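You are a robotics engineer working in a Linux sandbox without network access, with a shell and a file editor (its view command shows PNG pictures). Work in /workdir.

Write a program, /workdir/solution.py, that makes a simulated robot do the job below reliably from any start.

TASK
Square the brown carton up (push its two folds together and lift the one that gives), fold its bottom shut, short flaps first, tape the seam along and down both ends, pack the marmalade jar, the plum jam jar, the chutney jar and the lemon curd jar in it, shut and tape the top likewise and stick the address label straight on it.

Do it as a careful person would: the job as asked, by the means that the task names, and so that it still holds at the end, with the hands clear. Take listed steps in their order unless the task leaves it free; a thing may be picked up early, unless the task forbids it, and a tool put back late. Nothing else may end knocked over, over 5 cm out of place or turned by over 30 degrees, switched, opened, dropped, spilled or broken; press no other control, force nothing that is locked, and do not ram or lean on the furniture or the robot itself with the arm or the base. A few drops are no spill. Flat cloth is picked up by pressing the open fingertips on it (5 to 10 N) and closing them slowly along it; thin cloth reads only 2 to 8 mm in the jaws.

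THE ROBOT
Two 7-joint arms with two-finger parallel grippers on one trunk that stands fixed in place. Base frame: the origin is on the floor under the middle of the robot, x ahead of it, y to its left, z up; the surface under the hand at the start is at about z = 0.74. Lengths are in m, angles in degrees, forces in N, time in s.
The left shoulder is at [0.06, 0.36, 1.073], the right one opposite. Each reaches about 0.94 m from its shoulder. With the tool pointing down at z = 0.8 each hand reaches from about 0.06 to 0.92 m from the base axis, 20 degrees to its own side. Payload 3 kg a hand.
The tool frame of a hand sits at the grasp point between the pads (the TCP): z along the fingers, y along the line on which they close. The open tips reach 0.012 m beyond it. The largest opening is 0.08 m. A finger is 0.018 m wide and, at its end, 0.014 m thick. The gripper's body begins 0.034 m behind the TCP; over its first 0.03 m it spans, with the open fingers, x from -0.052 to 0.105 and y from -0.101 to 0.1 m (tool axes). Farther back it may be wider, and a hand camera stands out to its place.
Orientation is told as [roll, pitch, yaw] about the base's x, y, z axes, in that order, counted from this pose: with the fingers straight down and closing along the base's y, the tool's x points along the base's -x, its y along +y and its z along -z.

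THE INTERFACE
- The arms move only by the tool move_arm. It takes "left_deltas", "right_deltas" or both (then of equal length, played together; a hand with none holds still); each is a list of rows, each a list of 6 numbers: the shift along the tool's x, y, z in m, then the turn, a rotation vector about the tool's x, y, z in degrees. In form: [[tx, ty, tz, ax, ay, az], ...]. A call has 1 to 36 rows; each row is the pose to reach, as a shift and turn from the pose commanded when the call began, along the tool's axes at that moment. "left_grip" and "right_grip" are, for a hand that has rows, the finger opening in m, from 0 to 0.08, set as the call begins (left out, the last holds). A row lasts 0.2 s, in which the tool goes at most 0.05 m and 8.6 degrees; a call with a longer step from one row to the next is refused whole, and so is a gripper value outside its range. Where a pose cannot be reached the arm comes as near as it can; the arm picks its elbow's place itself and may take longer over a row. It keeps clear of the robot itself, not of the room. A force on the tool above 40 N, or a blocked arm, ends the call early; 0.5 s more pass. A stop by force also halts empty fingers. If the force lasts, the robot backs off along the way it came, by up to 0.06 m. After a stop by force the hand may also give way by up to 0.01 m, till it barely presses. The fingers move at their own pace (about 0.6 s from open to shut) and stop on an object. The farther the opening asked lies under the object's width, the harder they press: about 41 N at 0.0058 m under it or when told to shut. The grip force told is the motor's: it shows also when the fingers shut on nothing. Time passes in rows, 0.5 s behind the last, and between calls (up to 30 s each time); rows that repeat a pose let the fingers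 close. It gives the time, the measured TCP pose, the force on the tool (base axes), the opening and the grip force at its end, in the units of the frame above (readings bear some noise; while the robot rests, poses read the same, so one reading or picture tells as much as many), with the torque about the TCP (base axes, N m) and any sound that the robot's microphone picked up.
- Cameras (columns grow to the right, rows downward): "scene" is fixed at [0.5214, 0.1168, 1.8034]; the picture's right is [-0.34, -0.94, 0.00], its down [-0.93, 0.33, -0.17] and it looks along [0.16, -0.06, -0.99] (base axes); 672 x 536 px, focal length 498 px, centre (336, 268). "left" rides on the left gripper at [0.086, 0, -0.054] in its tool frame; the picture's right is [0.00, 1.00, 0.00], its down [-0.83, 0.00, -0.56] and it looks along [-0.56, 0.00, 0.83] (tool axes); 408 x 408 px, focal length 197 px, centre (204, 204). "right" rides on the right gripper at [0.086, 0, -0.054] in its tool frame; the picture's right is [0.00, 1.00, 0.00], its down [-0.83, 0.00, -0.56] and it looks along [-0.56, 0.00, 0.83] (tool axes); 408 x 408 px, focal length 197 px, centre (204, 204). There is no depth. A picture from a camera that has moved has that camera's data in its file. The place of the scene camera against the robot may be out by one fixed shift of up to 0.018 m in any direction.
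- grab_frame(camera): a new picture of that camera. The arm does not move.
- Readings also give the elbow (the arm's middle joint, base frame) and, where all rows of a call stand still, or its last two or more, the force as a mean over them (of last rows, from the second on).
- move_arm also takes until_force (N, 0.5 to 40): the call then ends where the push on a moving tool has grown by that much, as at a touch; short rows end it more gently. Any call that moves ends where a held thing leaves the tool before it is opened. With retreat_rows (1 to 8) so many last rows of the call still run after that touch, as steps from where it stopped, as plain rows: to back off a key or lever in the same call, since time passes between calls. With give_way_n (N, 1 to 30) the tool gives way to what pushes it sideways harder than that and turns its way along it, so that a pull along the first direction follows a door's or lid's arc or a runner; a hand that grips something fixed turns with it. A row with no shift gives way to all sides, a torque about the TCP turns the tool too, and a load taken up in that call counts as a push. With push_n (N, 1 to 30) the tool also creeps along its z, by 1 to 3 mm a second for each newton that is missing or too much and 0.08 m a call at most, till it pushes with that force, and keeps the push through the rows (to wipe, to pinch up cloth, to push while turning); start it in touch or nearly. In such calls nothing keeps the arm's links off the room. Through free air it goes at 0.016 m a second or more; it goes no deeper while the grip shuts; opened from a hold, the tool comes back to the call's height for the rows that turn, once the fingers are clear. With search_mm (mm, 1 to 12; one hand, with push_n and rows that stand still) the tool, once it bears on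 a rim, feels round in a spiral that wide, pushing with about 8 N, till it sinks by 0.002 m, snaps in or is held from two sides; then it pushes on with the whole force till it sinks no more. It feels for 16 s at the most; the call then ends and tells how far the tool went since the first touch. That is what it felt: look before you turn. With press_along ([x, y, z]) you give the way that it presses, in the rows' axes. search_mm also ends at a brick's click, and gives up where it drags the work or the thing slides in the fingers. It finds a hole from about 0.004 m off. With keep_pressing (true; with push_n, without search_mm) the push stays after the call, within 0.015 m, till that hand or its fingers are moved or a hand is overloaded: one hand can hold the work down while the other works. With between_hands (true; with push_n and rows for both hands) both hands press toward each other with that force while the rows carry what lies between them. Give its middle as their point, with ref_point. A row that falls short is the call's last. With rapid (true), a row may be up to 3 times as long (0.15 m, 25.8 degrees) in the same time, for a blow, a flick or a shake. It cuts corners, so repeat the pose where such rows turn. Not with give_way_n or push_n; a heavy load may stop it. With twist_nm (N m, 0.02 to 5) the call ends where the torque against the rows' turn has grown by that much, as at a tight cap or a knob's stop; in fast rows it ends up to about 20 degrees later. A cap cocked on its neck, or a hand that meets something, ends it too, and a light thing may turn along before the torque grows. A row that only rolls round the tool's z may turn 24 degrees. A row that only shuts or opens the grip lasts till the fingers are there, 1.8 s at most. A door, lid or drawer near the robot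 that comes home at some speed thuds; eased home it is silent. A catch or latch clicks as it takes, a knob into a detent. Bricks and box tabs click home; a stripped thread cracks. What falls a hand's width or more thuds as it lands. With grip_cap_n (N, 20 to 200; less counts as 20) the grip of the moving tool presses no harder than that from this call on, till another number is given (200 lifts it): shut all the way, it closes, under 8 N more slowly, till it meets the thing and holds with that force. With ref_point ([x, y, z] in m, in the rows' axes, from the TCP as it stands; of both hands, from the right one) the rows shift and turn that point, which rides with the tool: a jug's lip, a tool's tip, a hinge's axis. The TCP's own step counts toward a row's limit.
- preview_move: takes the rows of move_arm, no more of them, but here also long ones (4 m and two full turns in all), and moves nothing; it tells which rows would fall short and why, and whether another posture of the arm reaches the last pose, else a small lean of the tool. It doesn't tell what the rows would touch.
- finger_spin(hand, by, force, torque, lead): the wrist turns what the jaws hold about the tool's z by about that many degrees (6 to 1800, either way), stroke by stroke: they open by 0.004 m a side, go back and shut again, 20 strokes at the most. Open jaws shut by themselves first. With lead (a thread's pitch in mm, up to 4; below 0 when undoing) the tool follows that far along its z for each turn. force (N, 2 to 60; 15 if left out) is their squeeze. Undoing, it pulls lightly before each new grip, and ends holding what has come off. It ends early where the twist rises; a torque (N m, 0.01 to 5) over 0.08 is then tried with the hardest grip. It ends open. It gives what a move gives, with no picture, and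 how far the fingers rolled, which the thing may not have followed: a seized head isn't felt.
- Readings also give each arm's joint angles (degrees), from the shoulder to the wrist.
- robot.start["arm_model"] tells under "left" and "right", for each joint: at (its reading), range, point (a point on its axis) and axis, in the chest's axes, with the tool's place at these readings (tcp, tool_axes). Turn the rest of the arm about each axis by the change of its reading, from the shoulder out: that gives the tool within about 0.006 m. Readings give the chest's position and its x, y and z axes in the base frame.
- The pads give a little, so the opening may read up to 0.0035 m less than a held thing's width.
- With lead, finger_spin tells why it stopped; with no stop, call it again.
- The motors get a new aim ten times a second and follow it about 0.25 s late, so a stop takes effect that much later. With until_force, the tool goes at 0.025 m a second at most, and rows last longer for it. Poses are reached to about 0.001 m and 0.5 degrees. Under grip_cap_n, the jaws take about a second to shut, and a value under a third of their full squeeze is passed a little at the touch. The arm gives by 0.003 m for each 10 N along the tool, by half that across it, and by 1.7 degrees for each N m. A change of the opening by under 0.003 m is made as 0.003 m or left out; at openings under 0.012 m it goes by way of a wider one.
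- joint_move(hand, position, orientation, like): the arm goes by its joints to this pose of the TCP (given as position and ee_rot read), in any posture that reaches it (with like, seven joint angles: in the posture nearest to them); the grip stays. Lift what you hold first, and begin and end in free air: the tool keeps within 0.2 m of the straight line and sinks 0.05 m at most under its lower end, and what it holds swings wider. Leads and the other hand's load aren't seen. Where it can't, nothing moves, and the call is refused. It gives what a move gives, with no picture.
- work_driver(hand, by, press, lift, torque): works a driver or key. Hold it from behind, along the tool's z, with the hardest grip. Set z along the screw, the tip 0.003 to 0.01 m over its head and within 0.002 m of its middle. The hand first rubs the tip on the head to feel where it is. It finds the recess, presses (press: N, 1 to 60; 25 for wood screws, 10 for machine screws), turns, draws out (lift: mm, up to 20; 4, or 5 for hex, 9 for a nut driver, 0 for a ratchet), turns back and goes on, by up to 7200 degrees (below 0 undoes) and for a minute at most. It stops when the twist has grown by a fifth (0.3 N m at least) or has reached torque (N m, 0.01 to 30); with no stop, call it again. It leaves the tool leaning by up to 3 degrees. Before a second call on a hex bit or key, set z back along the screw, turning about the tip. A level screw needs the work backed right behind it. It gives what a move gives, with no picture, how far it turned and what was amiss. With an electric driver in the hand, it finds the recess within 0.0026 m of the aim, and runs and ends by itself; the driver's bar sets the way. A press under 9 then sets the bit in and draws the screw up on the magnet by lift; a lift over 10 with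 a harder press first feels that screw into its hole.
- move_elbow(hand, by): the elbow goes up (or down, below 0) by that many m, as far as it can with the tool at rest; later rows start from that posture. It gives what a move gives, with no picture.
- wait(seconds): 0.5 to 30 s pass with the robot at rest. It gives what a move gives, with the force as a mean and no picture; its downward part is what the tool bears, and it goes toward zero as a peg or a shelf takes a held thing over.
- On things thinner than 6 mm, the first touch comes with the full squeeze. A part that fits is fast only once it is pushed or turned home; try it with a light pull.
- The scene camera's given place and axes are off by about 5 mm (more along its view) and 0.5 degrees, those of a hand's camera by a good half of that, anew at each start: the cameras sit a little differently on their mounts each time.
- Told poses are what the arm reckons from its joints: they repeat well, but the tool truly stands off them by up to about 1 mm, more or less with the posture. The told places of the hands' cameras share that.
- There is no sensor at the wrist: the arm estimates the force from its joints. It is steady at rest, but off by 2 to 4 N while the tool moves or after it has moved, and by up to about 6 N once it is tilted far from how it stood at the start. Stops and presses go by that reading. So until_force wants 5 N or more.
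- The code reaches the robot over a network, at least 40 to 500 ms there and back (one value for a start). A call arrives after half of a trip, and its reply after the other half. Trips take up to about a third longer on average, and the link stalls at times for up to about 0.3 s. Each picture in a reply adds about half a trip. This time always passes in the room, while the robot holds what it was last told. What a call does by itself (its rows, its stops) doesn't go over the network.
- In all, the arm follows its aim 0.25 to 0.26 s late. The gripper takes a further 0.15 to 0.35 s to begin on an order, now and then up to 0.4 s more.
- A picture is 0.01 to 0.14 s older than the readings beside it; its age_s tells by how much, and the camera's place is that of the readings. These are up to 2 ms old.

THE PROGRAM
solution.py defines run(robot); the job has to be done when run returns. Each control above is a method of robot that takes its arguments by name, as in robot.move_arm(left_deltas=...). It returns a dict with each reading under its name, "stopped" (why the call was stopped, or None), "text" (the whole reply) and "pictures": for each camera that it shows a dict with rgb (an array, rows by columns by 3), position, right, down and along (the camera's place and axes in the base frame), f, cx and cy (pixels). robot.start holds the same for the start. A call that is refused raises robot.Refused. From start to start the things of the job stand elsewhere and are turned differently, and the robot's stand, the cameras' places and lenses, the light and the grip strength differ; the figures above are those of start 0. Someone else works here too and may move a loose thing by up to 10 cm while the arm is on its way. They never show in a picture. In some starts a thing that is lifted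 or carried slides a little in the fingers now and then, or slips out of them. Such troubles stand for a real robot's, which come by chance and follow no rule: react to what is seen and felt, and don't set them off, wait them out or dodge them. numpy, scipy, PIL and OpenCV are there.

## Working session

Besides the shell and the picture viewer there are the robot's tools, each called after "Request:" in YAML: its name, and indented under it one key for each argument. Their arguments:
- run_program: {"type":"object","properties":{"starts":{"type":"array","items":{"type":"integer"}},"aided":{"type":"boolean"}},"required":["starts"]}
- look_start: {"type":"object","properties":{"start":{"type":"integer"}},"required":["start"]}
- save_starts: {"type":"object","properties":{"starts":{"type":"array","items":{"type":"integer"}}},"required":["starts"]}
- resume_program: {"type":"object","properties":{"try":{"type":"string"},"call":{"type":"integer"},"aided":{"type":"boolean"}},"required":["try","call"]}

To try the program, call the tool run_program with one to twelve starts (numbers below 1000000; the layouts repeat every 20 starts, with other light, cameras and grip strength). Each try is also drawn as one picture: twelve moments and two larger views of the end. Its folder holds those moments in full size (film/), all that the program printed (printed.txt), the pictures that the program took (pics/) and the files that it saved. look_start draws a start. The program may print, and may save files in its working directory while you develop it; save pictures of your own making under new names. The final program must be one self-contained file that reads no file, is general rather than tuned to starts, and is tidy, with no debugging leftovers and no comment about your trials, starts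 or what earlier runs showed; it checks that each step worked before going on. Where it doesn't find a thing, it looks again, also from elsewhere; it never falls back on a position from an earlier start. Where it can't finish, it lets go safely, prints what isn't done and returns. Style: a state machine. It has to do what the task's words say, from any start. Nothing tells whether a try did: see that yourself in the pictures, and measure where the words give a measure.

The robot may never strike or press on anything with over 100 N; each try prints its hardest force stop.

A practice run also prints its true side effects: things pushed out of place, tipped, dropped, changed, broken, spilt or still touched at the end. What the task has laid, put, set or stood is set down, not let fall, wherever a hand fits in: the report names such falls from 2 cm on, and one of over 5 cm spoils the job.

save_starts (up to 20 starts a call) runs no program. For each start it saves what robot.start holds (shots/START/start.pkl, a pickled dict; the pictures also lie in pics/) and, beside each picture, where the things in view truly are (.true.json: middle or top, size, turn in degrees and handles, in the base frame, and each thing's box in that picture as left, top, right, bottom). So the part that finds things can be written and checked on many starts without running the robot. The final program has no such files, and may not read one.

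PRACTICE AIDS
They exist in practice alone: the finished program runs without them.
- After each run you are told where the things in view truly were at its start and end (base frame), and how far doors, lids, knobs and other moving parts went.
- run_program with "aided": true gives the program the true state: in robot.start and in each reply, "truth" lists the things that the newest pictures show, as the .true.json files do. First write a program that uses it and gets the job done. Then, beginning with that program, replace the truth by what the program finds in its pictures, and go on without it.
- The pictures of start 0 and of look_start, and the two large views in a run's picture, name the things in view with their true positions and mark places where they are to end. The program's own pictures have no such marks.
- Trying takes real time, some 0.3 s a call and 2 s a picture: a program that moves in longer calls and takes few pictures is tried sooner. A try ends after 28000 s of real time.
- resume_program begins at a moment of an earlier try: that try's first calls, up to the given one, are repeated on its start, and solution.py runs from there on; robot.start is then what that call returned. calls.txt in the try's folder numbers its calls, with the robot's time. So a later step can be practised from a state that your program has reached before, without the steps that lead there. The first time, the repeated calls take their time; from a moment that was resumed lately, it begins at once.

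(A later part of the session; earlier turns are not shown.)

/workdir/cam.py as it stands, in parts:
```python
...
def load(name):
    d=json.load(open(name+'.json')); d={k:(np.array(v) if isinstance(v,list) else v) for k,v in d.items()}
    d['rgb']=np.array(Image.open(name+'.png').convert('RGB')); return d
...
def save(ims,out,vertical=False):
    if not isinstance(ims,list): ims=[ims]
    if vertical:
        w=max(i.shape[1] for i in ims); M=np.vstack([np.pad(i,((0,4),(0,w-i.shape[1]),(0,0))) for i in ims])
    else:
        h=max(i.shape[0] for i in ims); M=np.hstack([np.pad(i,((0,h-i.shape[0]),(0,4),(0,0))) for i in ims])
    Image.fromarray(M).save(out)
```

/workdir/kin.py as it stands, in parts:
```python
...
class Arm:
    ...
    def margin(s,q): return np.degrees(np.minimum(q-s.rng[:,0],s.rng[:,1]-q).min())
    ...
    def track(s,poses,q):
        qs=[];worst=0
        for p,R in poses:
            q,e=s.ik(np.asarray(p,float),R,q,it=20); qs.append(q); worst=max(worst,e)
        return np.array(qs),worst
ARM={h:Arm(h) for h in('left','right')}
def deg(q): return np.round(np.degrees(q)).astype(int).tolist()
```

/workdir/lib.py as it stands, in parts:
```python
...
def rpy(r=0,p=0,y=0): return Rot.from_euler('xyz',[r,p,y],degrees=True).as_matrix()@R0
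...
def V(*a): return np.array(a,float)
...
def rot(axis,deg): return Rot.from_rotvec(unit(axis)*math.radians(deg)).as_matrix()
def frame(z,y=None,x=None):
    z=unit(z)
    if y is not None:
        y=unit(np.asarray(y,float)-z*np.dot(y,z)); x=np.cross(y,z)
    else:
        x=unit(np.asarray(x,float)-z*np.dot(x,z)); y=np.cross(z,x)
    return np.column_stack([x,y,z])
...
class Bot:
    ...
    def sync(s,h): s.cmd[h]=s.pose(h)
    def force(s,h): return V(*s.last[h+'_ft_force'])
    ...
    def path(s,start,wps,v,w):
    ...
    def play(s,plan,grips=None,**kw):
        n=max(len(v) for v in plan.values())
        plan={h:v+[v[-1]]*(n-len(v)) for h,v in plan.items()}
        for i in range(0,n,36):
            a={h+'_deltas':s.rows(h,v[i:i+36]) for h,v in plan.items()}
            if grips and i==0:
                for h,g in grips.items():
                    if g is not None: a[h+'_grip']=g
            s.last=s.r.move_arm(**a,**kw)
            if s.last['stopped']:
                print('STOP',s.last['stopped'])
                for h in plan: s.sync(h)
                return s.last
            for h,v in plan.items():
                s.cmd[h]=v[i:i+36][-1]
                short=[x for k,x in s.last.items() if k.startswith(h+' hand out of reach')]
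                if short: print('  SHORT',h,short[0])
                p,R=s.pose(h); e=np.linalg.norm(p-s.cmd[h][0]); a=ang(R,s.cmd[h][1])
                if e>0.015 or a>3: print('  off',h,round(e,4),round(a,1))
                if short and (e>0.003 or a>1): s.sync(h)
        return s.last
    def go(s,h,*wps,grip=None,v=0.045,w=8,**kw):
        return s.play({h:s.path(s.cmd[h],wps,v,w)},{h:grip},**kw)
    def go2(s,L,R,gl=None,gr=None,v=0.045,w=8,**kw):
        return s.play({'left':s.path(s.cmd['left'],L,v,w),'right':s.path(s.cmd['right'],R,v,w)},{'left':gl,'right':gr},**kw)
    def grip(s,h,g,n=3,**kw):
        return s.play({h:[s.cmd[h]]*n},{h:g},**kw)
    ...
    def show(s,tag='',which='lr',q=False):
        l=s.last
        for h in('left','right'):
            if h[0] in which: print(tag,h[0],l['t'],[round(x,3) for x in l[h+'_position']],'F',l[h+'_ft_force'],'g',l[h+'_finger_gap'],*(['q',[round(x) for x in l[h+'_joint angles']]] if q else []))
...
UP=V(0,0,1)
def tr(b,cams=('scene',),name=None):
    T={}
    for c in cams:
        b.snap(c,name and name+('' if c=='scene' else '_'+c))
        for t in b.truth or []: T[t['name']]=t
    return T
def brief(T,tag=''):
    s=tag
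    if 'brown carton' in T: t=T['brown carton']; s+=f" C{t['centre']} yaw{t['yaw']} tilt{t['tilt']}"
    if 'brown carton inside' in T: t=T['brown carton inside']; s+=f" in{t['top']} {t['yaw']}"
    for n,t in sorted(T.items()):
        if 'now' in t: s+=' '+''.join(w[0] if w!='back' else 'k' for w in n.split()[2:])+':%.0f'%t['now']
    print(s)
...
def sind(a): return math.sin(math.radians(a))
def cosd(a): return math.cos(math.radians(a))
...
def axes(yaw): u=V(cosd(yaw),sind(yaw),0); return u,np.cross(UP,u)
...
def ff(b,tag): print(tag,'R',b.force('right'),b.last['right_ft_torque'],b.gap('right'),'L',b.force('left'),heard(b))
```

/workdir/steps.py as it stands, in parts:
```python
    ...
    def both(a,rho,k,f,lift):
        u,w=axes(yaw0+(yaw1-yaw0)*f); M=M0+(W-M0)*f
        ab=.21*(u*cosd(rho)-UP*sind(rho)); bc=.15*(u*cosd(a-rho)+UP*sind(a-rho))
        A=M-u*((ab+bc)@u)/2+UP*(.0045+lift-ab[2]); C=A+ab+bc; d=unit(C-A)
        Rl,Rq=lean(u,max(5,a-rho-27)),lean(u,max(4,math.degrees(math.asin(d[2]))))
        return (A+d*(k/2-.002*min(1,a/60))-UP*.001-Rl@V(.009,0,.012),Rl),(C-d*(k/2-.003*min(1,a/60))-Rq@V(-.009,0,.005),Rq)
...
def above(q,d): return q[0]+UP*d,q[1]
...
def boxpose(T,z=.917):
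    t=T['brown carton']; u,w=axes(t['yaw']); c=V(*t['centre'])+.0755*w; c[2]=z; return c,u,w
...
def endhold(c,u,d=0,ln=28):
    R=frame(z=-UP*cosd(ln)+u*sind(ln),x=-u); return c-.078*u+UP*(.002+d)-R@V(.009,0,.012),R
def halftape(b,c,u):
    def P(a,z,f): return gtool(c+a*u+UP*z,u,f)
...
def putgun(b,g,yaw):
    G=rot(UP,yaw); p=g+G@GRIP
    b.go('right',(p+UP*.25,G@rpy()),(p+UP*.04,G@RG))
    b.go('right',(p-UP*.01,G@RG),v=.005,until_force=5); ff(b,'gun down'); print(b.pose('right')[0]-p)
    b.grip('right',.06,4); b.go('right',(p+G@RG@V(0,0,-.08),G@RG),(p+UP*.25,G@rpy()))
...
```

View /workdir/runs/037_start5/end_left.png

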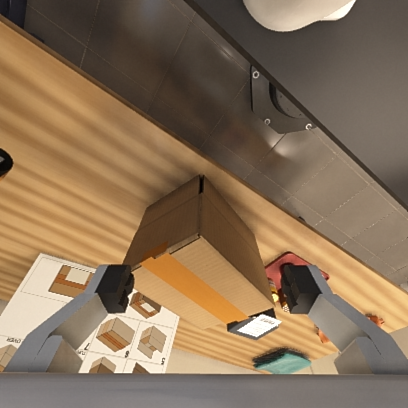

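```bash
cd /workdir
cat kin.py col.py cam.py
```

```text
import numpy as np,pickle,math
from scipy.spatial.transform import Rotation as Rot
from lib import *
_d=pickle.load(open('/workdir/shots/0/start.pkl','rb'))
def rodr(a,t):
    K=np.array([[0,-a[2],a[1]],[a[2],0,-a[0]],[-a[1],a[0],0]]); return np.eye(3)+math.sin(t)*K+(1-math.cos(t))*K@K
class Arm:
    def __init__(s,h):
        m=_d['arm_model'][h]; s.at=np.radians(m['at']); s.rng=np.radians(m['range']); c=V(0,0,1.073)
        s.pt=np.array(m['point'])+c; s.ax=np.array([unit(a) for a in m['axis']]); s.tcp=V(*m['tcp'])+c; s.R=np.array(m['tool_axes']).T
    def fk(s,q):
        R=np.eye(3);t=np.zeros(3);P=[];A=[]
        for i in range(7):
            P.append(R@s.pt[i]+t);A.append(R@s.ax[i])
            Ri=rodr(s.ax[i],q[i]-s.at[i]); t=R@(s.pt[i]-Ri@s.pt[i])+t; R=R@Ri
        return R@s.tcp+t,R@s.R,np.array(P),np.array(A)
    def ik(s,p,R,q,it=60,center=0.05):
        q=q.copy(); mid=s.rng.mean(1); half=(s.rng[:,1]-s.rng[:,0])/2
        for k in range(it):
            x,Rx,P,A=s.fk(q); e=np.r_[p-x,0.3*Rot.from_matrix(R@Rx.T).as_rotvec()]
            J=np.vstack([np.cross(A,x-P).T,0.3*A.T]); Ji=J.T@np.linalg.inv(J@J.T+1e-4*np.eye(6))
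            n=(q-mid)/half; dq=Ji@e
            if k<it-8: dq+=(np.eye(7)-Ji@J)@(-center*10*n**5)
            dq*=min(1,0.3/max(1e-9,abs(dq).max())); q=np.clip(q+dq,s.rng[:,0],s.rng[:,1])
        x,Rx,P,A=s.fk(q)
        return q,np.linalg.norm(p-x)+0.003*ang(R,Rx)
    def margin(s,q): return np.degrees(np.minimum(q-s.rng[:,0],s.rng[:,1]-q).min())
    def solve(s,p,R,n=8,seed=0):
        g=np.random.default_rng(seed); out=[]
        for k in range(n):
            q0=s.at if k==0 else np.clip(s.at+g.normal(size=7)*[0.7,0.5,0.7,0.3,1.2,0.6,1.5],s.rng[:,0],s.rng[:,1])
            q,e=s.ik(np.asarray(p,float),R,q0)
            if e<0.002: out.append(q)
        return out
    def track(s,poses,q):
        qs=[];worst=0
        for p,R in poses:
            q,e=s.ik(np.asarray(p,float),R,q,it=20); qs.append(q); worst=max(worst,e)
        return np.array(qs),worst
ARM={h:Arm(h) for h in('left','right')}
def deg(q): return np.round(np.degrees(q)).astype(int).tolist()
from kin import *
def seg(a,b,r,n=None):
    n=n or max(2,int(np.linalg.norm(b-a)/0.03)+1); return [np.r_[a+(b-a)*t,r] for t in np.linspace(0,1,n)]
def handpts(gap=0.03):
    S=[]
    for z in(-.055,-.085): S+=seg(V(0,-.08,z),V(0,.08,z),.024)
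    S+=seg(V(.03,0,-.09),V(.09,0,-.07),.012)+[V(.091,0,-.065,.022),V(-.04,0,-.062,.02)]
    for s in(-1,1): S+=seg(V(0,s*(gap/2+.008),.003),V(0,s*(gap/2+.014),-.03),.01,4)
    S+=seg(V(0,0,-.13),V(0,0,-.2),.046)
    return np.array(S)
def arm(h,q,gap=.03):
    x,R,P,A=ARM[h].fk(q); H=handpts(gap); H[:,:3]=x+H[:,:3]@R.T
    sh=P[0]; el=P[3]; wr=P[4]; f=x-R[:,2]*.2034
    S=seg(sh-UP*.3,sh,.07)+seg(sh-A[1]*.06,sh+A[1]*.06,.06)+seg(sh,P[2]+(sh-P[2])*.2,.06)+seg(P[2]+(sh-P[2])*.2,el,.055)+seg(el-A[3]*.055,el+A[3]*.055,.055)
    e2=wr-A[4]*np.dot(wr-el,A[4])*.75
    S+=seg(el,e2,.055)+seg(e2,wr,.05)+seg(wr-A[5]*.07,wr+A[5]*.07,.05)+seg(wr,f,.05)+seg(f,f-R[:,2]*.04,.045)
    return np.vstack([S,H])
GUN=np.array(seg(V(-.14,-.0165,0),V(-.03,-.0165,0),.015)+[V(.038+.033*cosd(a),.009+.033*sind(a),z,.021) for a in range(0,360,45) for z in(-.01,.01)]+seg(V(.142,-.05,-.016),V(.142,-.05,.016),.012,3)+seg(V(-.03,-.03,-.02),V(.13,-.045,-.02),.01))
def dist(A,B):
    D=np.linalg.norm(A[:,None,:3]-B[None,:,:3],axis=2)-A[:,None,3]-B[None,:,3]; return D.min()
GRIP=V(-.055,-.0165,0); RG=Rot.from_euler('y',-33,degrees=True).as_matrix()@rpy()
def gtool(r,t,phi): G=gunR(t,phi); return r+G@(GRIP-ROLLER),G@RG
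def gpts(r,t,phi): G=gunR(t,phi); S=GUN.copy(); S[:,:3]=r+(S[:,:3]-ROLLER)@G.T; return S
def stroke(c,u,f0=125,f1=30):
    return [(c+u*a+UP*z,f) for a,z,f in((-.119,-.045,f0),(-.119,.012,f0-10),(-.08,.014,100),(0,.014,85),(.06,.014,65),(.119,.014,f1+10),(.119,-.045,f1))]
import json,numpy as np,cv2
from PIL import Image
def load(name):
    d=json.load(open(name+'.json')); d={k:(np.array(v) if isinstance(v,list) else v) for k,v in d.items()}
    d['rgb']=np.array(Image.open(name+'.png').convert('RGB')); return d
def ray(p,u,v): return p['along']+p['right']*(u-p['cx'])/p['f']+p['down']*(v-p['cy'])/p['f']
def onz(p,u,v,z):
    r=ray(p,u,v); return p['position']+r*(z-p['position'][2])/r[2]
def proj(p,X):
    d=np.asarray(X)-p['position']; w=d@p['along']
    return np.stack([p['cx']+p['f']*(d@p['right'])/w,p['cy']+p['f']*(d@p['down'])/w],-1)
def ortho(p,o,ex,ey,xr,yr,res=0.0005,grid=0.01):
    xs=np.arange(xr[0],xr[1],res); ys=np.arange(yr[1],yr[0],-res)
    X=np.asarray(o)+xs[None,:,None]*np.asarray(ex)+ys[:,None,None]*np.asarray(ey)
    uv=proj(p,X).astype(np.float32)-0.5
    im=cv2.remap(p['rgb'],uv[...,0],uv[...,1],cv2.INTER_CUBIC)
    if grid:
        ov=im.copy()
        for x in np.arange(np.ceil(xr[0]/grid),xr[1]/grid):
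            c=int(round((x*grid-xr[0])/res)); cv2.line(ov,(c,0),(c,im.shape[0]),(0,255,255) if x%5==0 else (255,255,255),1)
            if x%5==0: cv2.putText(im,'%d'%(x*grid*1000),(c+2,12),0,0.45,(0,0,255),1);cv2.putText(ov,'%d'%(x*grid*1000),(c+2,12),0,0.45,(0,0,255),1)
        for y in np.arange(np.ceil(yr[0]/grid),yr[1]/grid):
            c=int(round((yr[1]-y*grid)/res)); cv2.line(ov,(0,c),(im.shape[1],c),(0,255,255) if y%5==0 else (255,255,255),1)
            if y%5==0: cv2.putText(im,'%d'%(y*grid*1000),(2,c-2),0,0.45,(0,0,255),1);cv2.putText(ov,'%d'%(y*grid*1000),(2,c-2),0,0.45,(0,0,255),1)
        im=cv2.addWeighted(im,0.65,ov,0.35,0)
    return im
def save(ims,out,vertical=False):
    if not isinstance(ims,list): ims=[ims]
    if vertical:
        w=max(i.shape[1] for i in ims); M=np.vstack([np.pad(i,((0,4),(0,w-i.shape[1]),(0,0))) for i in ims])
    else:
        h=max(i.shape[0] for i in ims); M=np.hstack([np.pad(i,((0,h-i.shape[0]),(0,4),(0,0))) for i in ims])
    Image.fromarray(M).save(out)
```

```bash
cd /workdir; cat > t1.py <<'E'
from kin import *
def H(c,yaw0,yaw1,dest,s,f,r0,ln=45):
    u,w=axes(yaw0); m0=c-UP*.0885
    a=-90*f; Q=rot(UP,(yaw1-yaw0)*f)@rot(u,a); n=-s*u
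    R=rot(u,r0)@frame(z=n*sind(ln)-UP*cosd(ln),x=n+UP); p=s*u*(.1083)-.04*w+UP*(.0885-.04)-R@V(.009,0,.012)
    m=m0+(dest-m0)*f; m[2]=.74+.0885*cosd(a)+.0765*abs(sind(a))+.015
    return m+Q@p,Q@R
def lerp(A,B,n=10):
    rv=Rot.from_matrix(A[1].T@B[1]).as_rotvec()
    return [(A[0]+(B[0]-A[0])*t,A[1]@Rot.from_rotvec(rv*t).as_matrix()) for t in np.linspace(0,1,n)]
for x,y,yaw,r0 in[(.46,-.22,-108,45),(.46,-.22,-90,45),(.46,-.22,-75,45),(.5,-.22,-90,45),(.46,-.28,-90,45),(.46,-.28,-75,45),(.46,-.22,-90,35),(.5,-.28,-80,40),(.43,-.28,-75,40)]:
    out=[]
    for h,s in(('left',-1),('right',1)):
        A=ARM[h]; c=V(x,y,.917); P=[H(c,yaw,-112,V(x+.02,y,0),s,f,r0) for f in np.linspace(0,1,10)]
        mid=(V(x,y-s*.2,1.05),rpy(0,0,s*-90))
        Q,e=A.track(lerp((A.tcp,A.R),mid)+lerp(mid,P[0])+P,A.at)
        out.append((round(e,3),round(min(A.margin(q) for q in Q[20:])),deg(Q[20]),deg(Q[-1])))
    print(x,y,yaw,r0,*out)
E
python3 t1.py
```

```text
0.46 -0.22 -108 45 (np.float64(0.045), 17, [54, 19, -8, 129, 134, 35, -26], [43, 67, -26, 54, 72, 105, 102]) (np.float64(0.046), 0, [-5, -18, -2, 174, 124, 46, -35], [1, 21, -20, 131, 54, 82, 76])
0.46 -0.22 -90 45 (np.float64(0.045), 4, [123, 42, -67, 134, 160, 37, -1], [44, 67, -28, 54, 74, 106, 102]) (np.float64(0.0), 8, [-47, -7, 30, 166, 97, 59, -30], [-33, 20, 15, 133, 46, 74, 82])
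0.46 -0.22 -75 45 (np.float64(0.192), 0, [44, 33, 25, 144, 32, -33, 109], [40, 65, -20, 55, 66, 103, 103]) (np.float64(0.0), 19, [-53, 3, 34, 154, 77, 61, -28], [-32, 20, 14, 133, 46, 74, 82])
0.5 -0.22 -90 45 (np.float64(0.028), 7, [111, 38, -60, 129, 157, 36, -5], [32, 74, -10, 38, 60, 104, 109]) (np.float64(0.0), 15, [-43, -1, 29, 159, 97, 55, -29], [-22, 24, 6, 125, 48, 77, 83])
0.46 -0.28 -90 45 (np.float64(0.03), 0, [124, 54, -66, 124, 158, 33, 12], [35, 84, -12, 21, 65, 104, 119]) (np.float64(0.0), 12, [-48, -3, 20, 162, 84, 61, -30], [-31, 22, 6, 128, 42, 80, 80])
0.46 -0.28 -75 45 (np.float64(0.03), 4, [137, 75, -71, 119, 152, 18, 51], [37, 79, -13, 29, 66, 103, 115]) (np.float64(0.0), 23, [-47, 6, 18, 150, 68, 65, -27], [-26, 22, 1, 127, 43, 81, 79])
0.46 -0.22 -90 35 (np.float64(0.045), 3, [108, 28, -54, 131, 149, 30, 0], [36, 77, -23, 36, 75, 114, 116]) (np.float64(0.0), 10, [-53, -9, 38, 164, 90, 57, -16], [-26, 24, 7, 128, 45, 83, 88])
0.5 -0.28 -80 40 (np.float64(0.056), 6, [125, 62, -67, 118, 152, 26, 35], [35, 75, -12, 36, 65, 105, 113]) (np.float64(0.0), 27, [-41, 7, 16, 147, 71, 60, -19], [-12, 30, -13, 117, 48, 90, 82])
0.43 -0.28 -75 40 (np.float64(0.061), 6, [139, 70, -70, 122, 149, 17, 53], [44, 73, -24, 43, 75, 106, 113]) (np.float64(0.0), 20, [-53, 2, 23, 154, 64, 65, -23], [-31, 21, 5, 130, 40, 83, 81])
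```

```bash
cd /workdir; cat > t1.py <<'E'
from kin import *
def H(c,yaw0,yaw1,dest,s,f,r0,ln=45):
    u,w=axes(yaw0); m0=c-UP*.0885
    a=-90*f; Q=rot(UP,(yaw1-yaw0)*f)@rot(u,a); n=-s*u
    R=rot(u,r0)@frame(z=n*sind(ln)-UP*cosd(ln),x=n+UP); p=s*u*(.1083)-.04*w+UP*(.0885-.04)-R@V(.009,0,.012)
    m=m0+(dest-m0)*f; m[2]=.74+.0885*cosd(a)+.0765*abs(sind(a))+.015
    return m+Q@p,Q@R
def lerp(A,B,n=10):
    rv=Rot.from_matrix(A[1].T@B[1]).as_rotvec()
    return [(A[0]+(B[0]-A[0])*t,A[1]@Rot.from_rotvec(rv*t).as_matrix()) for t in np.linspace(0,1,n)]
if __name__=='__main__':
  x,y=.47,-.24
  for h,s in(('left',-1),('right',1)):
   for yaw in(-105,-90):
    for ln,r0 in((25,45),(25,35),(35,40),(45,30),(55,30)):
        A=ARM[h]; c=V(x,y,.917); P=[H(c,yaw,-112,V(x+.02,y,0),s,f,r0,ln) for f in np.linspace(0,1,14)]
        mid=(V(x,y-s*.2,1.05),rpy(0,0,s*-90))
        Q,e=A.track(lerp((A.tcp,A.R),mid,16)+lerp(mid,P[0],14)+P,A.at)
        print(h,yaw,ln,r0,round(e,3),round(min(A.margin(q) for q in Q[30:])),deg(Q[30]),deg(Q[-1]))
E
python3 t1.py
```

```text
left -105 25 45 0.042 8 [116, 46, -63, 123, 140, 24, 10] [36, 71, -8, 37, 41, 109, 111]
left -105 25 35 0.073 0 [94, 30, -39, 120, 121, 12, 15] [29, 81, 11, 21, 28, 119, 119]
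left -105 35 40 0.04 0 [91, 28, -40, 123, 136, 25, -6] [27, 81, 17, 24, 30, 109, 119]
left -105 45 30 0.041 0 [63, 22, -15, 124, 117, 30, 5] [31, 80, -9, 30, 65, 113, 118]
left -105 55 30 0.04 0 [53, 23, -10, 125, 116, 42, 1] [34, 77, -16, 39, 78, 109, 119]
left -90 25 45 0.04 2 [128, 59, -66, 122, 135, 13, 41] [28, 77, 16, 27, 22, 108, 117]
left -90 25 35 0.074 6 [114, 40, -53, 121, 122, 7, 40] [34, 74, -10, 33, 47, 118, 113]
left -90 35 40 0.04 7 [125, 51, -67, 126, 144, 24, 26] [38, 73, -18, 38, 61, 112, 112]
left -90 45 30 0.04 2 [98, 27, -44, 126, 141, 26, 7] [31, 74, -5, 40, 60, 109, 117]
left -90 55 30 0.04 0 [77, 22, -26, 129, 143, 36, -4] [34, 77, -16, 39, 78, 109, 119]
right -105 25 45 0.0 1 [-26, -22, 34, 173, 145, 31, -34] [-16, 21, 1, 123, 30, 79, 90]
right -105 25 35 0.0 3 [-22, -21, 31, 171, 128, 24, -15] [-1, 29, -15, 116, 35, 93, 90]
right -105 35 40 0.0 1 [-14, -18, 11, 173, 123, 36, -26] [-5, 25, -14, 123, 42, 86, 85]
right -105 45 30 0.0 3 [-41, -16, 30, 171, 102, 51, -8] [-10, 29, -12, 121, 49, 94, 87]
right -105 55 30 0.0 6 [-54, -9, 34, 168, 94, 62, -12] [-20, 28, -4, 126, 54, 90, 86]
right -90 25 45 0.0 6 [-30, -14, 25, 168, 118, 38, -34] [-13, 22, -2, 123, 31, 79, 89]
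right -90 25 35 0.0 8 [-41, -17, 39, 166, 104, 37, -14] [1, 29, -18, 116, 36, 93, 89]
right -90 35 40 0.0 8 [-46, -12, 35, 166, 100, 49, -23] [-15, 24, -3, 123, 39, 84, 87]
right -90 45 30 0.0 14 [-60, -7, 42, 160, 82, 57, -9] [-10, 29, -13, 121, 49, 94, 87]
right -90 55 30 0.0 18 [-60, 2, 37, 156, 74, 63, -10] [-17, 28, -7, 126, 55, 91, 85]
```

```bash
cd /workdir; cat >> steps.py <<'E'
def flippose(c,u,s,a,z,off,t0=44,t1=-27):
    """a = turn of the box, z = height of the contact"""
    n=-s*u; t=np.interp(a,[0,90,180],[t0,0,t1]); R=frame(z=n*cosd(t)-UP*sind(t),x=-UP)
    R=rot(u,-a)@R; p=V(c[0],c[1],z)+s*u*(.1083+off+.012*cosd(t)+.009*abs(sind(t)))
    return p,R
E
cat > t1.py <<'E'
from kin import *
from steps import flippose
def lerp(A,B,n=10):
    rv=Rot.from_matrix(A[1].T@B[1]).as_rotvec()
    return [(A[0]+(B[0]-A[0])*t,A[1]@Rot.from_rotvec(rv*t).as_matrix()) for t in np.linspace(0,1,n)]
if __name__=='__main__':
  for x,y,yaw in[(.47,-.24,-90),(.47,-.24,-105),(.45,-.28,-90),(.47,-.24,-80),(.52,-.2,-95)]:
   for h,s in(('left',-1),('right',1)):
        A=ARM[h]; c=V(x,y,.917); u,w=axes(yaw); P=[flippose(c,u,s,0,.845,0)]+[flippose(c,u,s,a,.93,0) for a in range(0,181,10)]+[flippose(c,u,s,180,.815,0)]
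        mid=(V(x,y-s*.2,1.05),rpy(0,0,s*70))
        Q,e=A.track(lerp((A.tcp,A.R),mid,16)+lerp(mid,P[0],14),A.at); Q,e=A.track(P,Q[-1])
        print(h,x,y,yaw,round(e,3),round(min(A.margin(q) for q in Q)),deg(Q[0]),deg(Q[10]),deg(Q[-1]))
E
python3 t1.py
```

```text
left 0.47 -0.24 -90 0.0 40 [8, 38, 44, 118, 81, 9, -131] [-20, 50, 60, 123, 104, 42, -81] [-4, 51, 50, 115, 102, 19, 14]
right 0.47 -0.24 -90 0.0 29 [11, 15, -26, 143, 62, 61, -155] [-2, 26, -28, 132, 69, 111, -72] [8, 29, -29, 135, 70, 82, 14]
left 0.47 -0.24 -105 0.0 49 [5, 42, 40, 113, 49, 23, -115] [-8, 46, 45, 112, 84, 58, -60] [2, 50, 39, 109, 71, 34, 39]
right 0.47 -0.24 -105 0.0 17 [20, 8, -34, 153, 75, 53, -154] [8, 20, -40, 147, 79, 106, -76] [13, 24, -34, 147, 83, 77, 12]
left 0.45 -0.28 -90 0.0 28 [1, 50, 57, 118, 57, -5, -114] [-16, 54, 62, 120, 109, 38, -85] [4, 50, 47, 112, 110, 20, 12]
right 0.45 -0.28 -90 0.0 28 [12, 15, -33, 143, 58, 64, -158] [-3, 28, -32, 131, 65, 115, -75] [8, 32, -35, 135, 67, 86, 11]
left 0.47 -0.24 -80 0.0 14 [-8, 54, 61, 131, 27, -19, -83] [-24, 54, 66, 127, 124, 39, -100] [11, 39, 35, 120, 131, 30, 5]
right 0.47 -0.24 -80 0.0 37 [4, 18, -18, 135, 53, 65, -155] [-9, 30, -17, 122, 62, 112, -70] [2, 32, -21, 126, 61, 84, 16]
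left 0.52 -0.2 -95 0.0 48 [1, 40, 41, 116, 59, 19, -120] [-17, 46, 50, 117, 90, 53, -65] [-7, 51, 45, 113, 78, 27, 33]
right 0.52 -0.2 -95 0.0 32 [4, 16, -13, 140, 68, 55, -149] [-9, 24, -14, 133, 77, 102, -68] [-5, 27, -10, 134, 75, 72, 19]
```

```bash
cd /workdir
python3 - <<'E'
import re
s=open('/workdir/lib.py').read()
s=s.replace("""                for h in plan: s.sync(h)
                return s.last""","""                for h in s.cmd: s.sync(h)
                return s.last""")
s=s.replace("""                if short and (e>0.003 or a>1): s.sync(h)
        return s.last""","""                if short and (e>0.003 or a>1): bad=True
            if bad:
                for h in plan: s.sync(h)
                raise RuntimeError('short')
        return s.last""").replace("        n=max(len(v) for v in plan.values())\n","        n=max(len(v) for v in plan.values()); bad=False\n")
s=s.replace("print('STOP',s.last['stopped'])","print('STOP',s.last['stopped'][:70])")
open('/workdir/lib.py','w').write(s)
E
cat >> steps.py <<'E'
def press(b,h,F,d=-UP,n=4,**kw):
    b.grip(h,None,n,push_n=F,press_along=[float(x) for x in b.cmd[h][1].T@d],**kw); b.sync(h)
def flip(b,c,u,dest=None,yaw1=None,sq=.003,gap=.06):
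    yaw0=math.degrees(math.atan2(u[1],u[0])); dest=c if dest is None else dest; yaw1=yaw0 if yaw1 is None else yaw1
    def H(s,a,z,off): f=a/180; return flippose(c+(dest-c)*f,axes(yaw0+(yaw1-yaw0)*f)[0],s,a,z,off)
    def two(*ks,**kw): b.go2([H(-1,*k) for k in ks],[H(1,*k) for k in ks],**kw)
    mid=lambda s:(c+s*u*.22+UP*.12,rpy(0,0,yaw0+90+s*70))
    b.go2([mid(-1),H(-1,0,.95,.04),H(-1,0,.847,.015)],[mid(1),H(1,0,.95,.04),H(1,0,.847,.015)],gap,gap); b.show('near',q=1)
    two((0,.847,-sq),v=.005); b.show('squeeze')
    two((0,.9,-sq),*[(a,.93,-sq) for a in range(15,91,15)],v=.02); b.show('90')
    two(*[(a,.93,-sq) for a in range(105,181,15)],(180,.84,-sq),v=.02); b.show('180',q=1); brief(tr(b,name='turned'))
    two((180,.812,-sq),v=.006); b.show('down'); two((180,.812,.015),v=.01); two((180,.83,.03),(180,.98,.06))
E
cat > solution.py <<'E'
import sys
sys.path.insert(0,'/workdir')
from steps import *
def run(robot):
    b=Bot(robot); c=V(.4576,-.2184,.917); u,w=axes(-109)
    b.go('left',endhold(c,u,.06),endhold(c,u,.01),grip=.06); b.go('left',endhold(c,u,0),v=.004); press(b,'left',15,keep_pressing=True); ff(b,'hold')
    halftape(b,c,u)
    b.go('left',above(b.cmd['left'],.1),(V(.42,0,1.1),rpy(0,0,-45)))
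    putgun(b,V(.54,-.528,.769),3); T=tr(b,('scene',),'put'); brief(T)
    c,u,w=boxpose(T); u=u*np.sign(-u[1])
    flip(b,c,u,V(.47,-.24,.917),-112); brief(tr(b,name='up'))
E
```

```text
(no output)
```

Request:
resume_program:
  try: "037_start5"
  call: 126
  aided: true

```text
start 5: the program ran to its end; ended at 274 s after 26 calls; force stops 0; side effects: none; picture: runs/038_start5/film.png
truly, at the start (base frame, m): brown carton middle [0.498, -0.186, 0.742], turned -77.0 degrees; marmalade jar middle [0.458, 0.146, 0.771], turned -103.0 degrees; brown carton inside top [0.454, -0.196, 0.818], turned -77.0 degrees; plum jam jar middle [0.456, 0.064, 0.771], turned -94.0 degrees; chutney jar middle [0.54, 0.145, 0.771], turned -85.0 degrees; lemon curd jar middle [0.538, 0.063, 0.771], turned -76.0 degrees; address label middle [0.644, 0.118, 0.815], turned -87.0 degrees; brown carton back top flap middle [0.617, -0.312, 0.751], turned to 0.0 degrees (shut 90.0, open 0.0); carton leaflet middle [0.861, -0.288, 0.873], turned -82.0 degrees; brown carton right top flap middle [0.62, -0.343, 0.744], turned to -0.0 degrees (shut 90.0, open 0.0); brown carton back wall middle [0.531, -0.332, 0.751], turned to 178.0 degrees (shut 90.0, open 0.0); label feeder middle [0.67, 0.12, 0.777], turned -87.0 degrees; brown carton front top flap middle [0.584, -0.166, 0.742], turned to 0.0 degrees (shut 90.0, open 0.0); brown carton right wall middle [0.538, -0.362, 0.744], turned to 2.0 degrees (shut 90.0, open 0.0); brown carton left top flap middle [0.574, -0.138, 0.748], turned to 0.0 degrees (shut 90.0, open 0.0); brown carton left wall middle [0.491, -0.156, 0.748], turned to 2.0 degrees (shut 90.0, open 0.0)
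truly, at the end (base frame, m): brown carton middle [0.45, -0.235, 0.742], turned 68.0 degrees; marmalade jar middle [0.458, 0.146, 0.771], turned -103.0 degrees; plum jam jar middle [0.456, 0.064, 0.771], turned -94.0 degrees; chutney jar middle [0.54, 0.145, 0.771], turned -85.0 degrees; lemon curd jar middle [0.538, 0.063, 0.771], turned -76.0 degrees; address label middle [0.644, 0.118, 0.815], turned -87.0 degrees; brown carton left wall middle [0.411, -0.331, 0.819], turned to 87.4 degrees (shut 90.0, open 0.0); brown carton right wall middle [0.491, -0.133, 0.819], turned to 87.4 degrees (shut 90.0, open 0.0); brown carton right bottom flap middle [0.52, -0.186, 0.82], turned to 90.0 degrees (shut 90.0, open 0.0); brown carton back wall middle [0.452, -0.229, 0.895], turned to 92.6 degrees (shut 90.0, open 0.0); brown carton left top flap middle [0.332, -0.299, 0.819], turned to -0.5 degrees (shut 90.0, open 0.0); brown carton right top flap middle [0.412, -0.102, 0.818], turned to 1.2 degrees (shut 90.0, open 0.0); brown carton back bottom flap middle [0.499, -0.248, 0.857], turned to 90.3 degrees (shut 90.0, open 0.0); brown carton back top flap middle [0.37, -0.196, 0.894], turned to 1.4 degrees (shut 90.0, open 0.0); brown carton front bottom flap middle [0.497, -0.254, 0.78], turned to 90.3 degrees (shut 90.0, open 0.0); red tape gun middle [0.54, -0.527, 0.769], turned 3.0 degrees
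truly, parts that move: brown carton back top flap turns from 90 (shut) to 0 (open) degrees: 0 at the start, 0 to 1.4 on the way, 1.4 at the end; brown carton right top flap turns from 90 (shut) to 0 (open) degrees: -0 at the start, -0 to 1.2 on the way, 1.2 at the end; brown carton back wall turns from 90 (shut) to 0 (open) degrees: 178 at the start, 92.6 to 178 on the way, 92.6 at the end; brown carton front top flap turns from 90 (shut) to 0 (open) degrees: 0 at the start, -0.5 to 1.1 on the way, 1.1 at the end; brown carton right wall turns from 90 (shut) to 0 (open) degrees: 2 at the start, 2 to 87.4 on the way, 87.4 at the end; brown carton left top flap turns from 90 (shut) to 0 (open) degrees: 0 at the start, -0.8 to 0 on the way, -0.5 at the end; brown carton left wall turns from 90 (shut) to 0 (open) degrees: 2 at the start, 2 to 87.4 on the way, 87.4 at the end; brown carton right bottom flap turns from 90 (shut) to 0 (open) degrees: 90 at the start, 90 to 90 on the way, 90 at the end
hold R [-2.2 -1.2 -5.2] [-0.1, -0.27, -0.02] 0.0221 L [-2.6 -1.6 14.7] 
STOP stopped in row 6 (right hand): the force on the tool changed by as muc
touch R [-3.5 -1.4 -3.3] [-0.26, -0.46, -0.12] 0.0221 L [-2.7 -1.1 14.2] heard: rip
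z 0.010512236657308717
top R [-2.4 -1.1  2. ] [0.29, -0.67, -0.21] 0.0219 L [-2.4 -0.9 14.2] heard: rip, rip
corner R [-2.4 -2.2 -3.5] [-0.39, -0.38, -0.15] 0.0221 L [-3.  -0.8 14.9] 
STOP stopped in row 6 (right hand): the force on the tool changed by as muc
wall R [-1.8 -2.4 -4.3] [-0.37, -0.29, -0.13] 0.0221 L [-2.8  0.7 14.2] heard: rip
a 0.11548995394463518 roller u0.116 z0.001 phi11.2 lat-0.0 w-0.002
leg R [-5.1 -4.6 -3.2] [-0.55, -0.26, -0.27] 0.0221 L [-2.9  1.  14.5] heard: rip
off R [-3.5 -1.7 -4.7] [-0.3, -0.4, -0.26] 0.0221 L [-1.4  0.8 12.8] heard: snap
STOP stopped in row 10 (right hand): the force on the tool changed by as mu
gun down R [ 0.7  0.  -1.5] [-0.04, 0.44, -0.06] 0.0221 L [-0.8 -0.8 -1.7] 
[-3.89188665e-05  1.55864917e-04  1.40000000e-03]
 C[0.53, -0.243, 0.866] yaw71.0 tilt90 in[0.457, -0.218, 0.911] 71.0 kbf:90 kw:93 fbf:90 lbf:90 ltf:-1 lw:87 rbf:90 rw:87
near l 258.4 [0.503, -0.088, 0.846] F [-1.1, -1.8, 0.8] g 0.06 q [-3, 42, 44, 116, 41, 26, -114]
near r 258.4 [0.414, -0.349, 0.846] F [-1.8, -3.2, 0.0] g 0.06 q [77, -32, -96, 163, 47, 20, -136]
squeeze l 259.8 [0.5, -0.102, 0.847] F [1.1, 4.8, -0.9] g 0.06
squeeze r 259.8 [0.419, -0.335, 0.847] F [-4.6, -9.7, -0.1] g 0.06
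90 l 264.6 [0.508, -0.116, 0.93] F [2.5, 3.4, 3.1] g 0.0593
90 r 264.6 [0.424, -0.342, 0.929] F [-5.0, -9.0, 4.1] g 0.0593
180 l 268.6 [0.517, -0.125, 0.84] F [1.7, 3.9, -1.3] g 0.06 q [5, 48, 35, 104, 62, 43, 46]
180 r 268.6 [0.424, -0.354, 0.84] F [-5.7, -8.4, 0.7] g 0.06 q [39, 24, -60, 154, 91, 83, 14]
 C[0.449, -0.236, 0.742] yaw68.0 tilt0 kbf:90 ktf:1 kw:93 fbf:90 lbf:90 ltf:-0 lw:87 rbf:90 rtf:1 rw:87
down l 270.5 [0.517, -0.125, 0.812] F [1.8, 2.9, -0.9] g 0.06
down r 270.5 [0.424, -0.354, 0.812] F [-4.9, -7.8, 1.1] g 0.06
 C[0.45, -0.235, 0.742] yaw68.0 tilt0 kbf:90 ktf:1 kw:93 fbf:90 lbf:90 ltf:-0 rbf:90 rtf:1 rw:87
```

```bash
cd /workdir; head -c 1500 runs/038_start5/printed.txt
```

```text
hold R [-2.2 -1.2 -5.2] [-0.1, -0.27, -0.02] 0.0221 L [-2.6 -1.6 14.7] 
STOP stopped in row 6 (right hand): the force on the tool changed by as muc
touch R [-3.5 -1.4 -3.3] [-0.26, -0.46, -0.12] 0.0221 L [-2.7 -1.1 14.2] heard: rip
z 0.010512236657308717
top R [-2.4 -1.1  2. ] [0.29, -0.67, -0.21] 0.0219 L [-2.4 -0.9 14.2] heard: rip, rip
corner R [-2.4 -2.2 -3.5] [-0.39, -0.38, -0.15] 0.0221 L [-3.  -0.8 14.9] 
STOP stopped in row 6 (right hand): the force on the tool changed by as muc
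wall R [-1.8 -2.4 -4.3] [-0.37, -0.29, -0.13] 0.0221 L [-2.8  0.7 14.2] heard: rip
a 0.11548995394463518 roller u0.116 z0.001 phi11.2 lat-0.0 w-0.002
leg R [-5.1 -4.6 -3.2] [-0.55, -0.26, -0.27] 0.0221 L [-2.9  1.  14.5] heard: rip
off R [-3.5 -1.7 -4.7] [-0.3, -0.4, -0.26] 0.0221 L [-1.4  0.8 12.8] heard: snap
STOP stopped in row 10 (right hand): the force on the tool changed by as mu
gun down R [ 0.7  0.  -1.5] [-0.04, 0.44, -0.06] 0.0221 L [-0.8 -0.8 -1.7] 
[-3.89188665e-05  1.55864917e-04  1.40000000e-03]
 C[0.53, -0.243, 0.866] yaw71.0 tilt90 in[0.457, -0.218, 0.911] 71.0 kbf:90 kw:93 fbf:90 lbf:90 ltf:-1 lw:87 rbf:90 rw:87
near l 258.4 [0.503, -0.088, 0.846] F [-1.1, -1.8, 0.8] g 0.06 q [-3, 42, 44, 116, 41, 26, -114]
near r 258.4 [0.414, -0.349, 0.846] F [-1.8, -3.2, 0.0] g 0.06 q [77, -32, -96, 163, 47, 20, -136]
squeeze l 259.8 [0.5, -0.102, 0.847] F [1.1, 4.8, -0.9] g 0.06
squeeze r 259.8 [0.419, -0.335, 0.847] F [-4.6, -9.7, -0.1] g 0.06
90 l 264.6 [0.508, -0.116, 0.93] F [2.5, 3.4,
```

View /workdir/runs/038_start5/film.png

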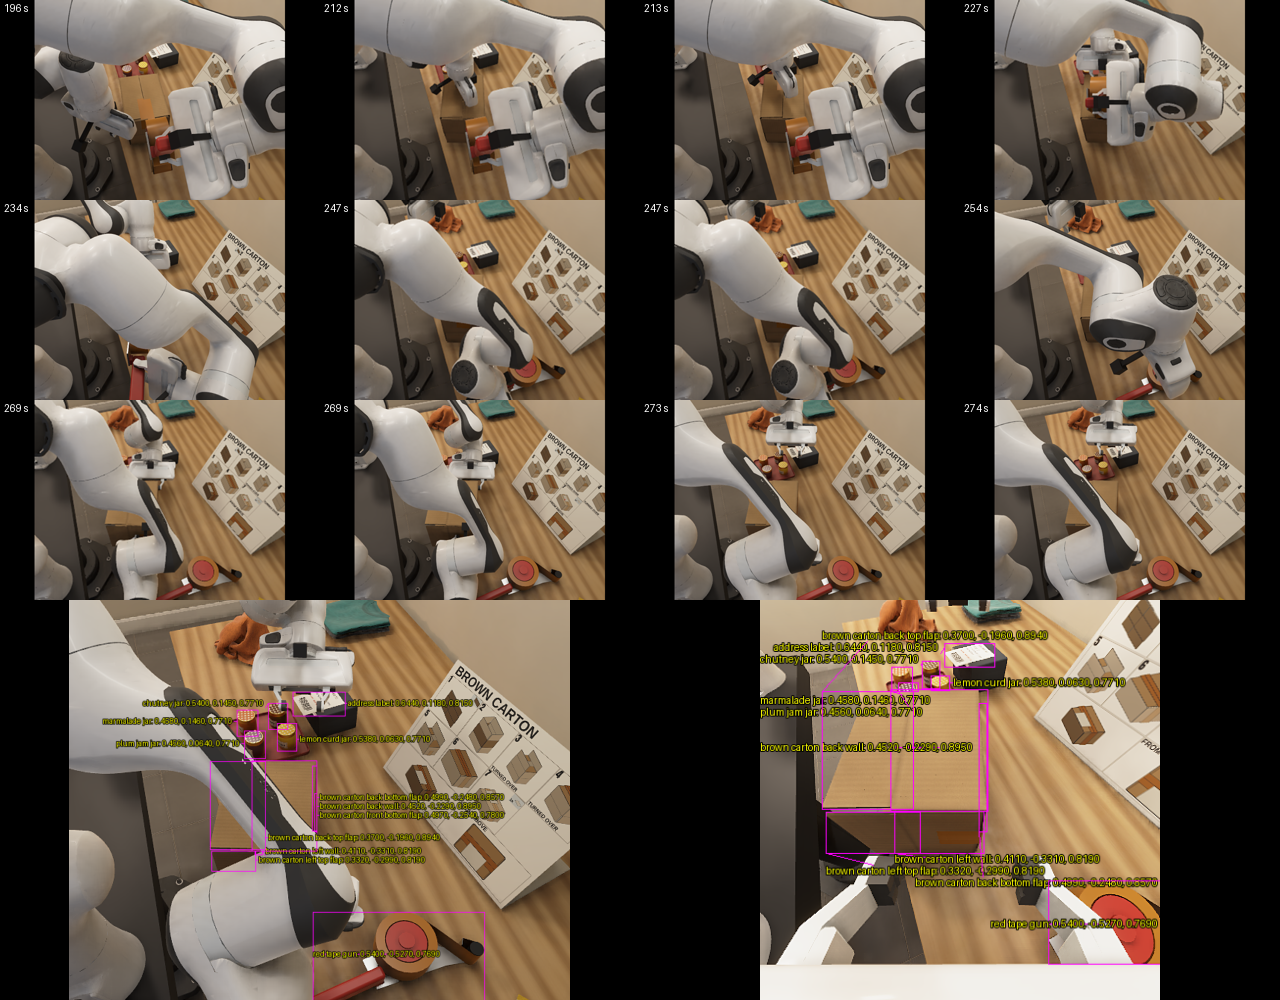

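```bash
cd /workdir; ls runs/038_start5/film; tail -14 runs/038_start5/calls.txt | tr '\n' ';'
```

```text
00_196s.png
01_212s.png
02_213s.png
03_227s.png
04_234s.png
05_247s.png
06_247s.png
07_254s.png
08_269s.png
09_269s.png
10_273s.png
11_274s.png
139 246.7 s move_arm;140 249.3 s move_arm;141 251.8 s move_arm;142 254.2 s move_arm;143 254.3 s grab_frame;144 258.4 s move_arm;145 259.8 s move_arm;146 264.6 s move_arm;147 268.6 s move_arm;148 268.7 s grab_frame;149 270.5 s move_arm;150 271.5 s move_arm;151 273.4 s move_arm;152 273.5 s grab_frame;
```

```bash
cd /workdir; cat > solution.py <<'E'
import sys
sys.path.insert(0,'/workdir')
from steps import *
def run(robot):
    b=Bot(robot); c=V(.4586,-.2184,.917); yaw0=-109; dest=V(.47,-.24,.917); yaw1=-112; sq=.003
    def H(s,a,z,off): f=a/180; return flippose(c+(dest-c)*f,axes(yaw0+(yaw1-yaw0)*f)[0],s,a,z,off)
    def two(*ks,**kw): b.go2([H(-1,*k) for k in ks],[H(1,*k) for k in ks],**kw)
    for a,z in((0,.9),(30,.93),(60,.93),(90,.93),(135,.93)):
        two((a,z,-sq),v=.02); t=tr(b,('left',),'f%d'%a); print(a,b.force('left'),b.force('right'),b.last['left_ft_torque'],b.last['right_ft_torque'],{k:t.get('brown carton',{}).get(k) for k in('centre','yaw','tilt')},t.get('brown carton right wall',{}).get('centre'))
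E

```

```text
(no output)
```

Request:
resume_program:
  try: "038_start5"
  call: 145
  aided: true

```text
start 5: the program ran to its end; ended at 269 s after 10 calls; force stops 0; side effects: parcel right is still touched; parcel left is still touched; picture: runs/039_start5/film.png
truly, at the start (base frame, m): brown carton middle [0.498, -0.186, 0.742], turned -77.0 degrees; marmalade jar middle [0.458, 0.146, 0.771], turned -103.0 degrees; brown carton inside top [0.454, -0.196, 0.818], turned -77.0 degrees; plum jam jar middle [0.456, 0.064, 0.771], turned -94.0 degrees; chutney jar middle [0.54, 0.145, 0.771], turned -85.0 degrees; lemon curd jar middle [0.538, 0.063, 0.771], turned -76.0 degrees; address label middle [0.644, 0.118, 0.815], turned -87.0 degrees; brown carton back top flap middle [0.617, -0.312, 0.751], turned to 0.0 degrees (shut 90.0, open 0.0); carton leaflet middle [0.861, -0.288, 0.873], turned -82.0 degrees; brown carton right top flap middle [0.62, -0.343, 0.744], turned to -0.0 degrees (shut 90.0, open 0.0); brown carton back wall middle [0.531, -0.332, 0.751], turned to 178.0 degrees (shut 90.0, open 0.0); label feeder middle [0.67, 0.12, 0.777], turned -87.0 degrees; brown carton front top flap middle [0.584, -0.166, 0.742], turned to 0.0 degrees (shut 90.0, open 0.0); brown carton right wall middle [0.538, -0.362, 0.744], turned to 2.0 degrees (shut 90.0, open 0.0); brown carton left top flap middle [0.574, -0.138, 0.748], turned to 0.0 degrees (shut 90.0, open 0.0); brown carton left wall middle [0.491, -0.156, 0.748], turned to 2.0 degrees (shut 90.0, open 0.0)
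truly, at the end (base frame, m): brown carton middle [0.494, -0.243, 0.864], turned 72.0 degrees; marmalade jar middle [0.458, 0.146, 0.771], turned -103.0 degrees; brown carton inside top [0.432, -0.224, 0.925], turned 72.0 degrees; plum jam jar middle [0.456, 0.064, 0.771], turned -94.0 degrees; lemon curd jar middle [0.538, 0.063, 0.771], turned -76.0 degrees; address label middle [0.644, 0.118, 0.815], turned -87.0 degrees; brown carton left bottom flap middle [0.414, -0.287, 0.926], turned to 90.0 degrees (shut 90.0, open 0.0); brown carton left wall middle [0.391, -0.319, 0.881], turned to 87.4 degrees (shut 90.0, open 0.0); brown carton right bottom flap middle [0.453, -0.155, 0.927], turned to 90.0 degrees (shut 90.0, open 0.0); brown carton right wall middle [0.456, -0.116, 0.881], turned to 87.4 degrees (shut 90.0, open 0.0); brown carton front bottom flap middle [0.469, -0.235, 0.922], turned to 90.3 degrees (shut 90.0, open 0.0); brown carton back bottom flap middle [0.399, -0.206, 0.939], turned to 90.3 degrees (shut 90.0, open 0.0); brown carton left top flap middle [0.374, -0.314, 0.798], turned to -0.8 degrees (shut 90.0, open 0.0); brown carton right top flap middle [0.438, -0.111, 0.798], turned to 1.2 degrees (shut 90.0, open 0.0); brown carton back wall middle [0.353, -0.192, 0.898], turned to 92.6 degrees (shut 90.0, open 0.0); red tape gun middle [0.541, -0.527, 0.769], turned 3.0 degrees
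truly, parts that move: brown carton back top flap turns from 90 (shut) to 0 (open) degrees: 0 at the start, 0 to 8 on the way, 1.5 at the end; brown carton right top flap turns from 90 (shut) to 0 (open) degrees: -0 at the start, -0 to 1.2 on the way, 1.2 at the end; brown carton back wall turns from 90 (shut) to 0 (open) degrees: 178 at the start, 92.6 to 178 on the way, 92.6 at the end; brown carton front top flap turns from 90 (shut) to 0 (open) degrees: 0 at the start, 0 to 0.3 on the way, 0.3 at the end; brown carton right wall turns from 90 (shut) to 0 (open) degrees: 2 at the start, 2 to 87.4 on the way, 87.4 at the end; brown carton left top flap turns from 90 (shut) to 0 (open) degrees: 0 at the start, -0.8 to 0 on the way, -0.8 at the end; brown carton left wall turns from 90 (shut) to 0 (open) degrees: 2 at the start, 2 to 87.4 on the way, 87.4 at the end; brown carton back bottom flap turns from 90 (shut) to 0 (open) degrees: 90.3 at the start, 90.3 to 90.3 on the way, 90.3 at the end
0 [ 4.1 12.1 -1.7] [ -6.1 -16.1  -0.2] [0.22, 0.2, -0.11] [0.32, -0.26, -0.06] {'centre': [0.532, -0.243, 0.866], 'yaw': 74.0, 'tilt': 90} [0.49, -0.115, 0.866]
30 [ 1.8  8.9 -1.3] [ -5.6 -12.9  -1.4] [0.3, -0.03, 0.4] [0.12, -0.28, -0.56] {'centre': [0.531, -0.246, 0.867], 'yaw': 74.0, 'tilt': 89} [0.489, -0.118, 0.867]
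60 [ 4.  10.5  6.5] [ -4.9 -11.3   6.8] [0.24, -0.09, 0.35] [-0.15, -0.46, -0.49] {'centre': [0.527, -0.246, 0.866], 'yaw': 73.0, 'tilt': 90} [0.485, -0.119, 0.866]
90 [ 6.8 10.1  6.9] [ -5.7 -13.5   5.8] [0.14, 0.04, 0.15] [0.08, -0.2, -0.07] {'centre': [0.518, -0.247, 0.866], 'yaw': 73.0, 'tilt': 90} [0.477, -0.119, 0.866]
135 [ 3.6  9.3 -1.8] [ -7.6 -13.3  -0.7] [0.2, 0.02, -0.18] [0.22, -0.26, 0.18] {'centre': [0.494, -0.243, 0.865], 'yaw': 72.0, 'tilt': 78} [0.456, -0.116, 0.881]
```

```bash
cd /workdir; python3 -c "
from cam import *
save([load('runs/039_start5/f%d_left'%a)['rgb'] for a in (0,30,90)],'v/a.png')"
```

```text
(no output)
```

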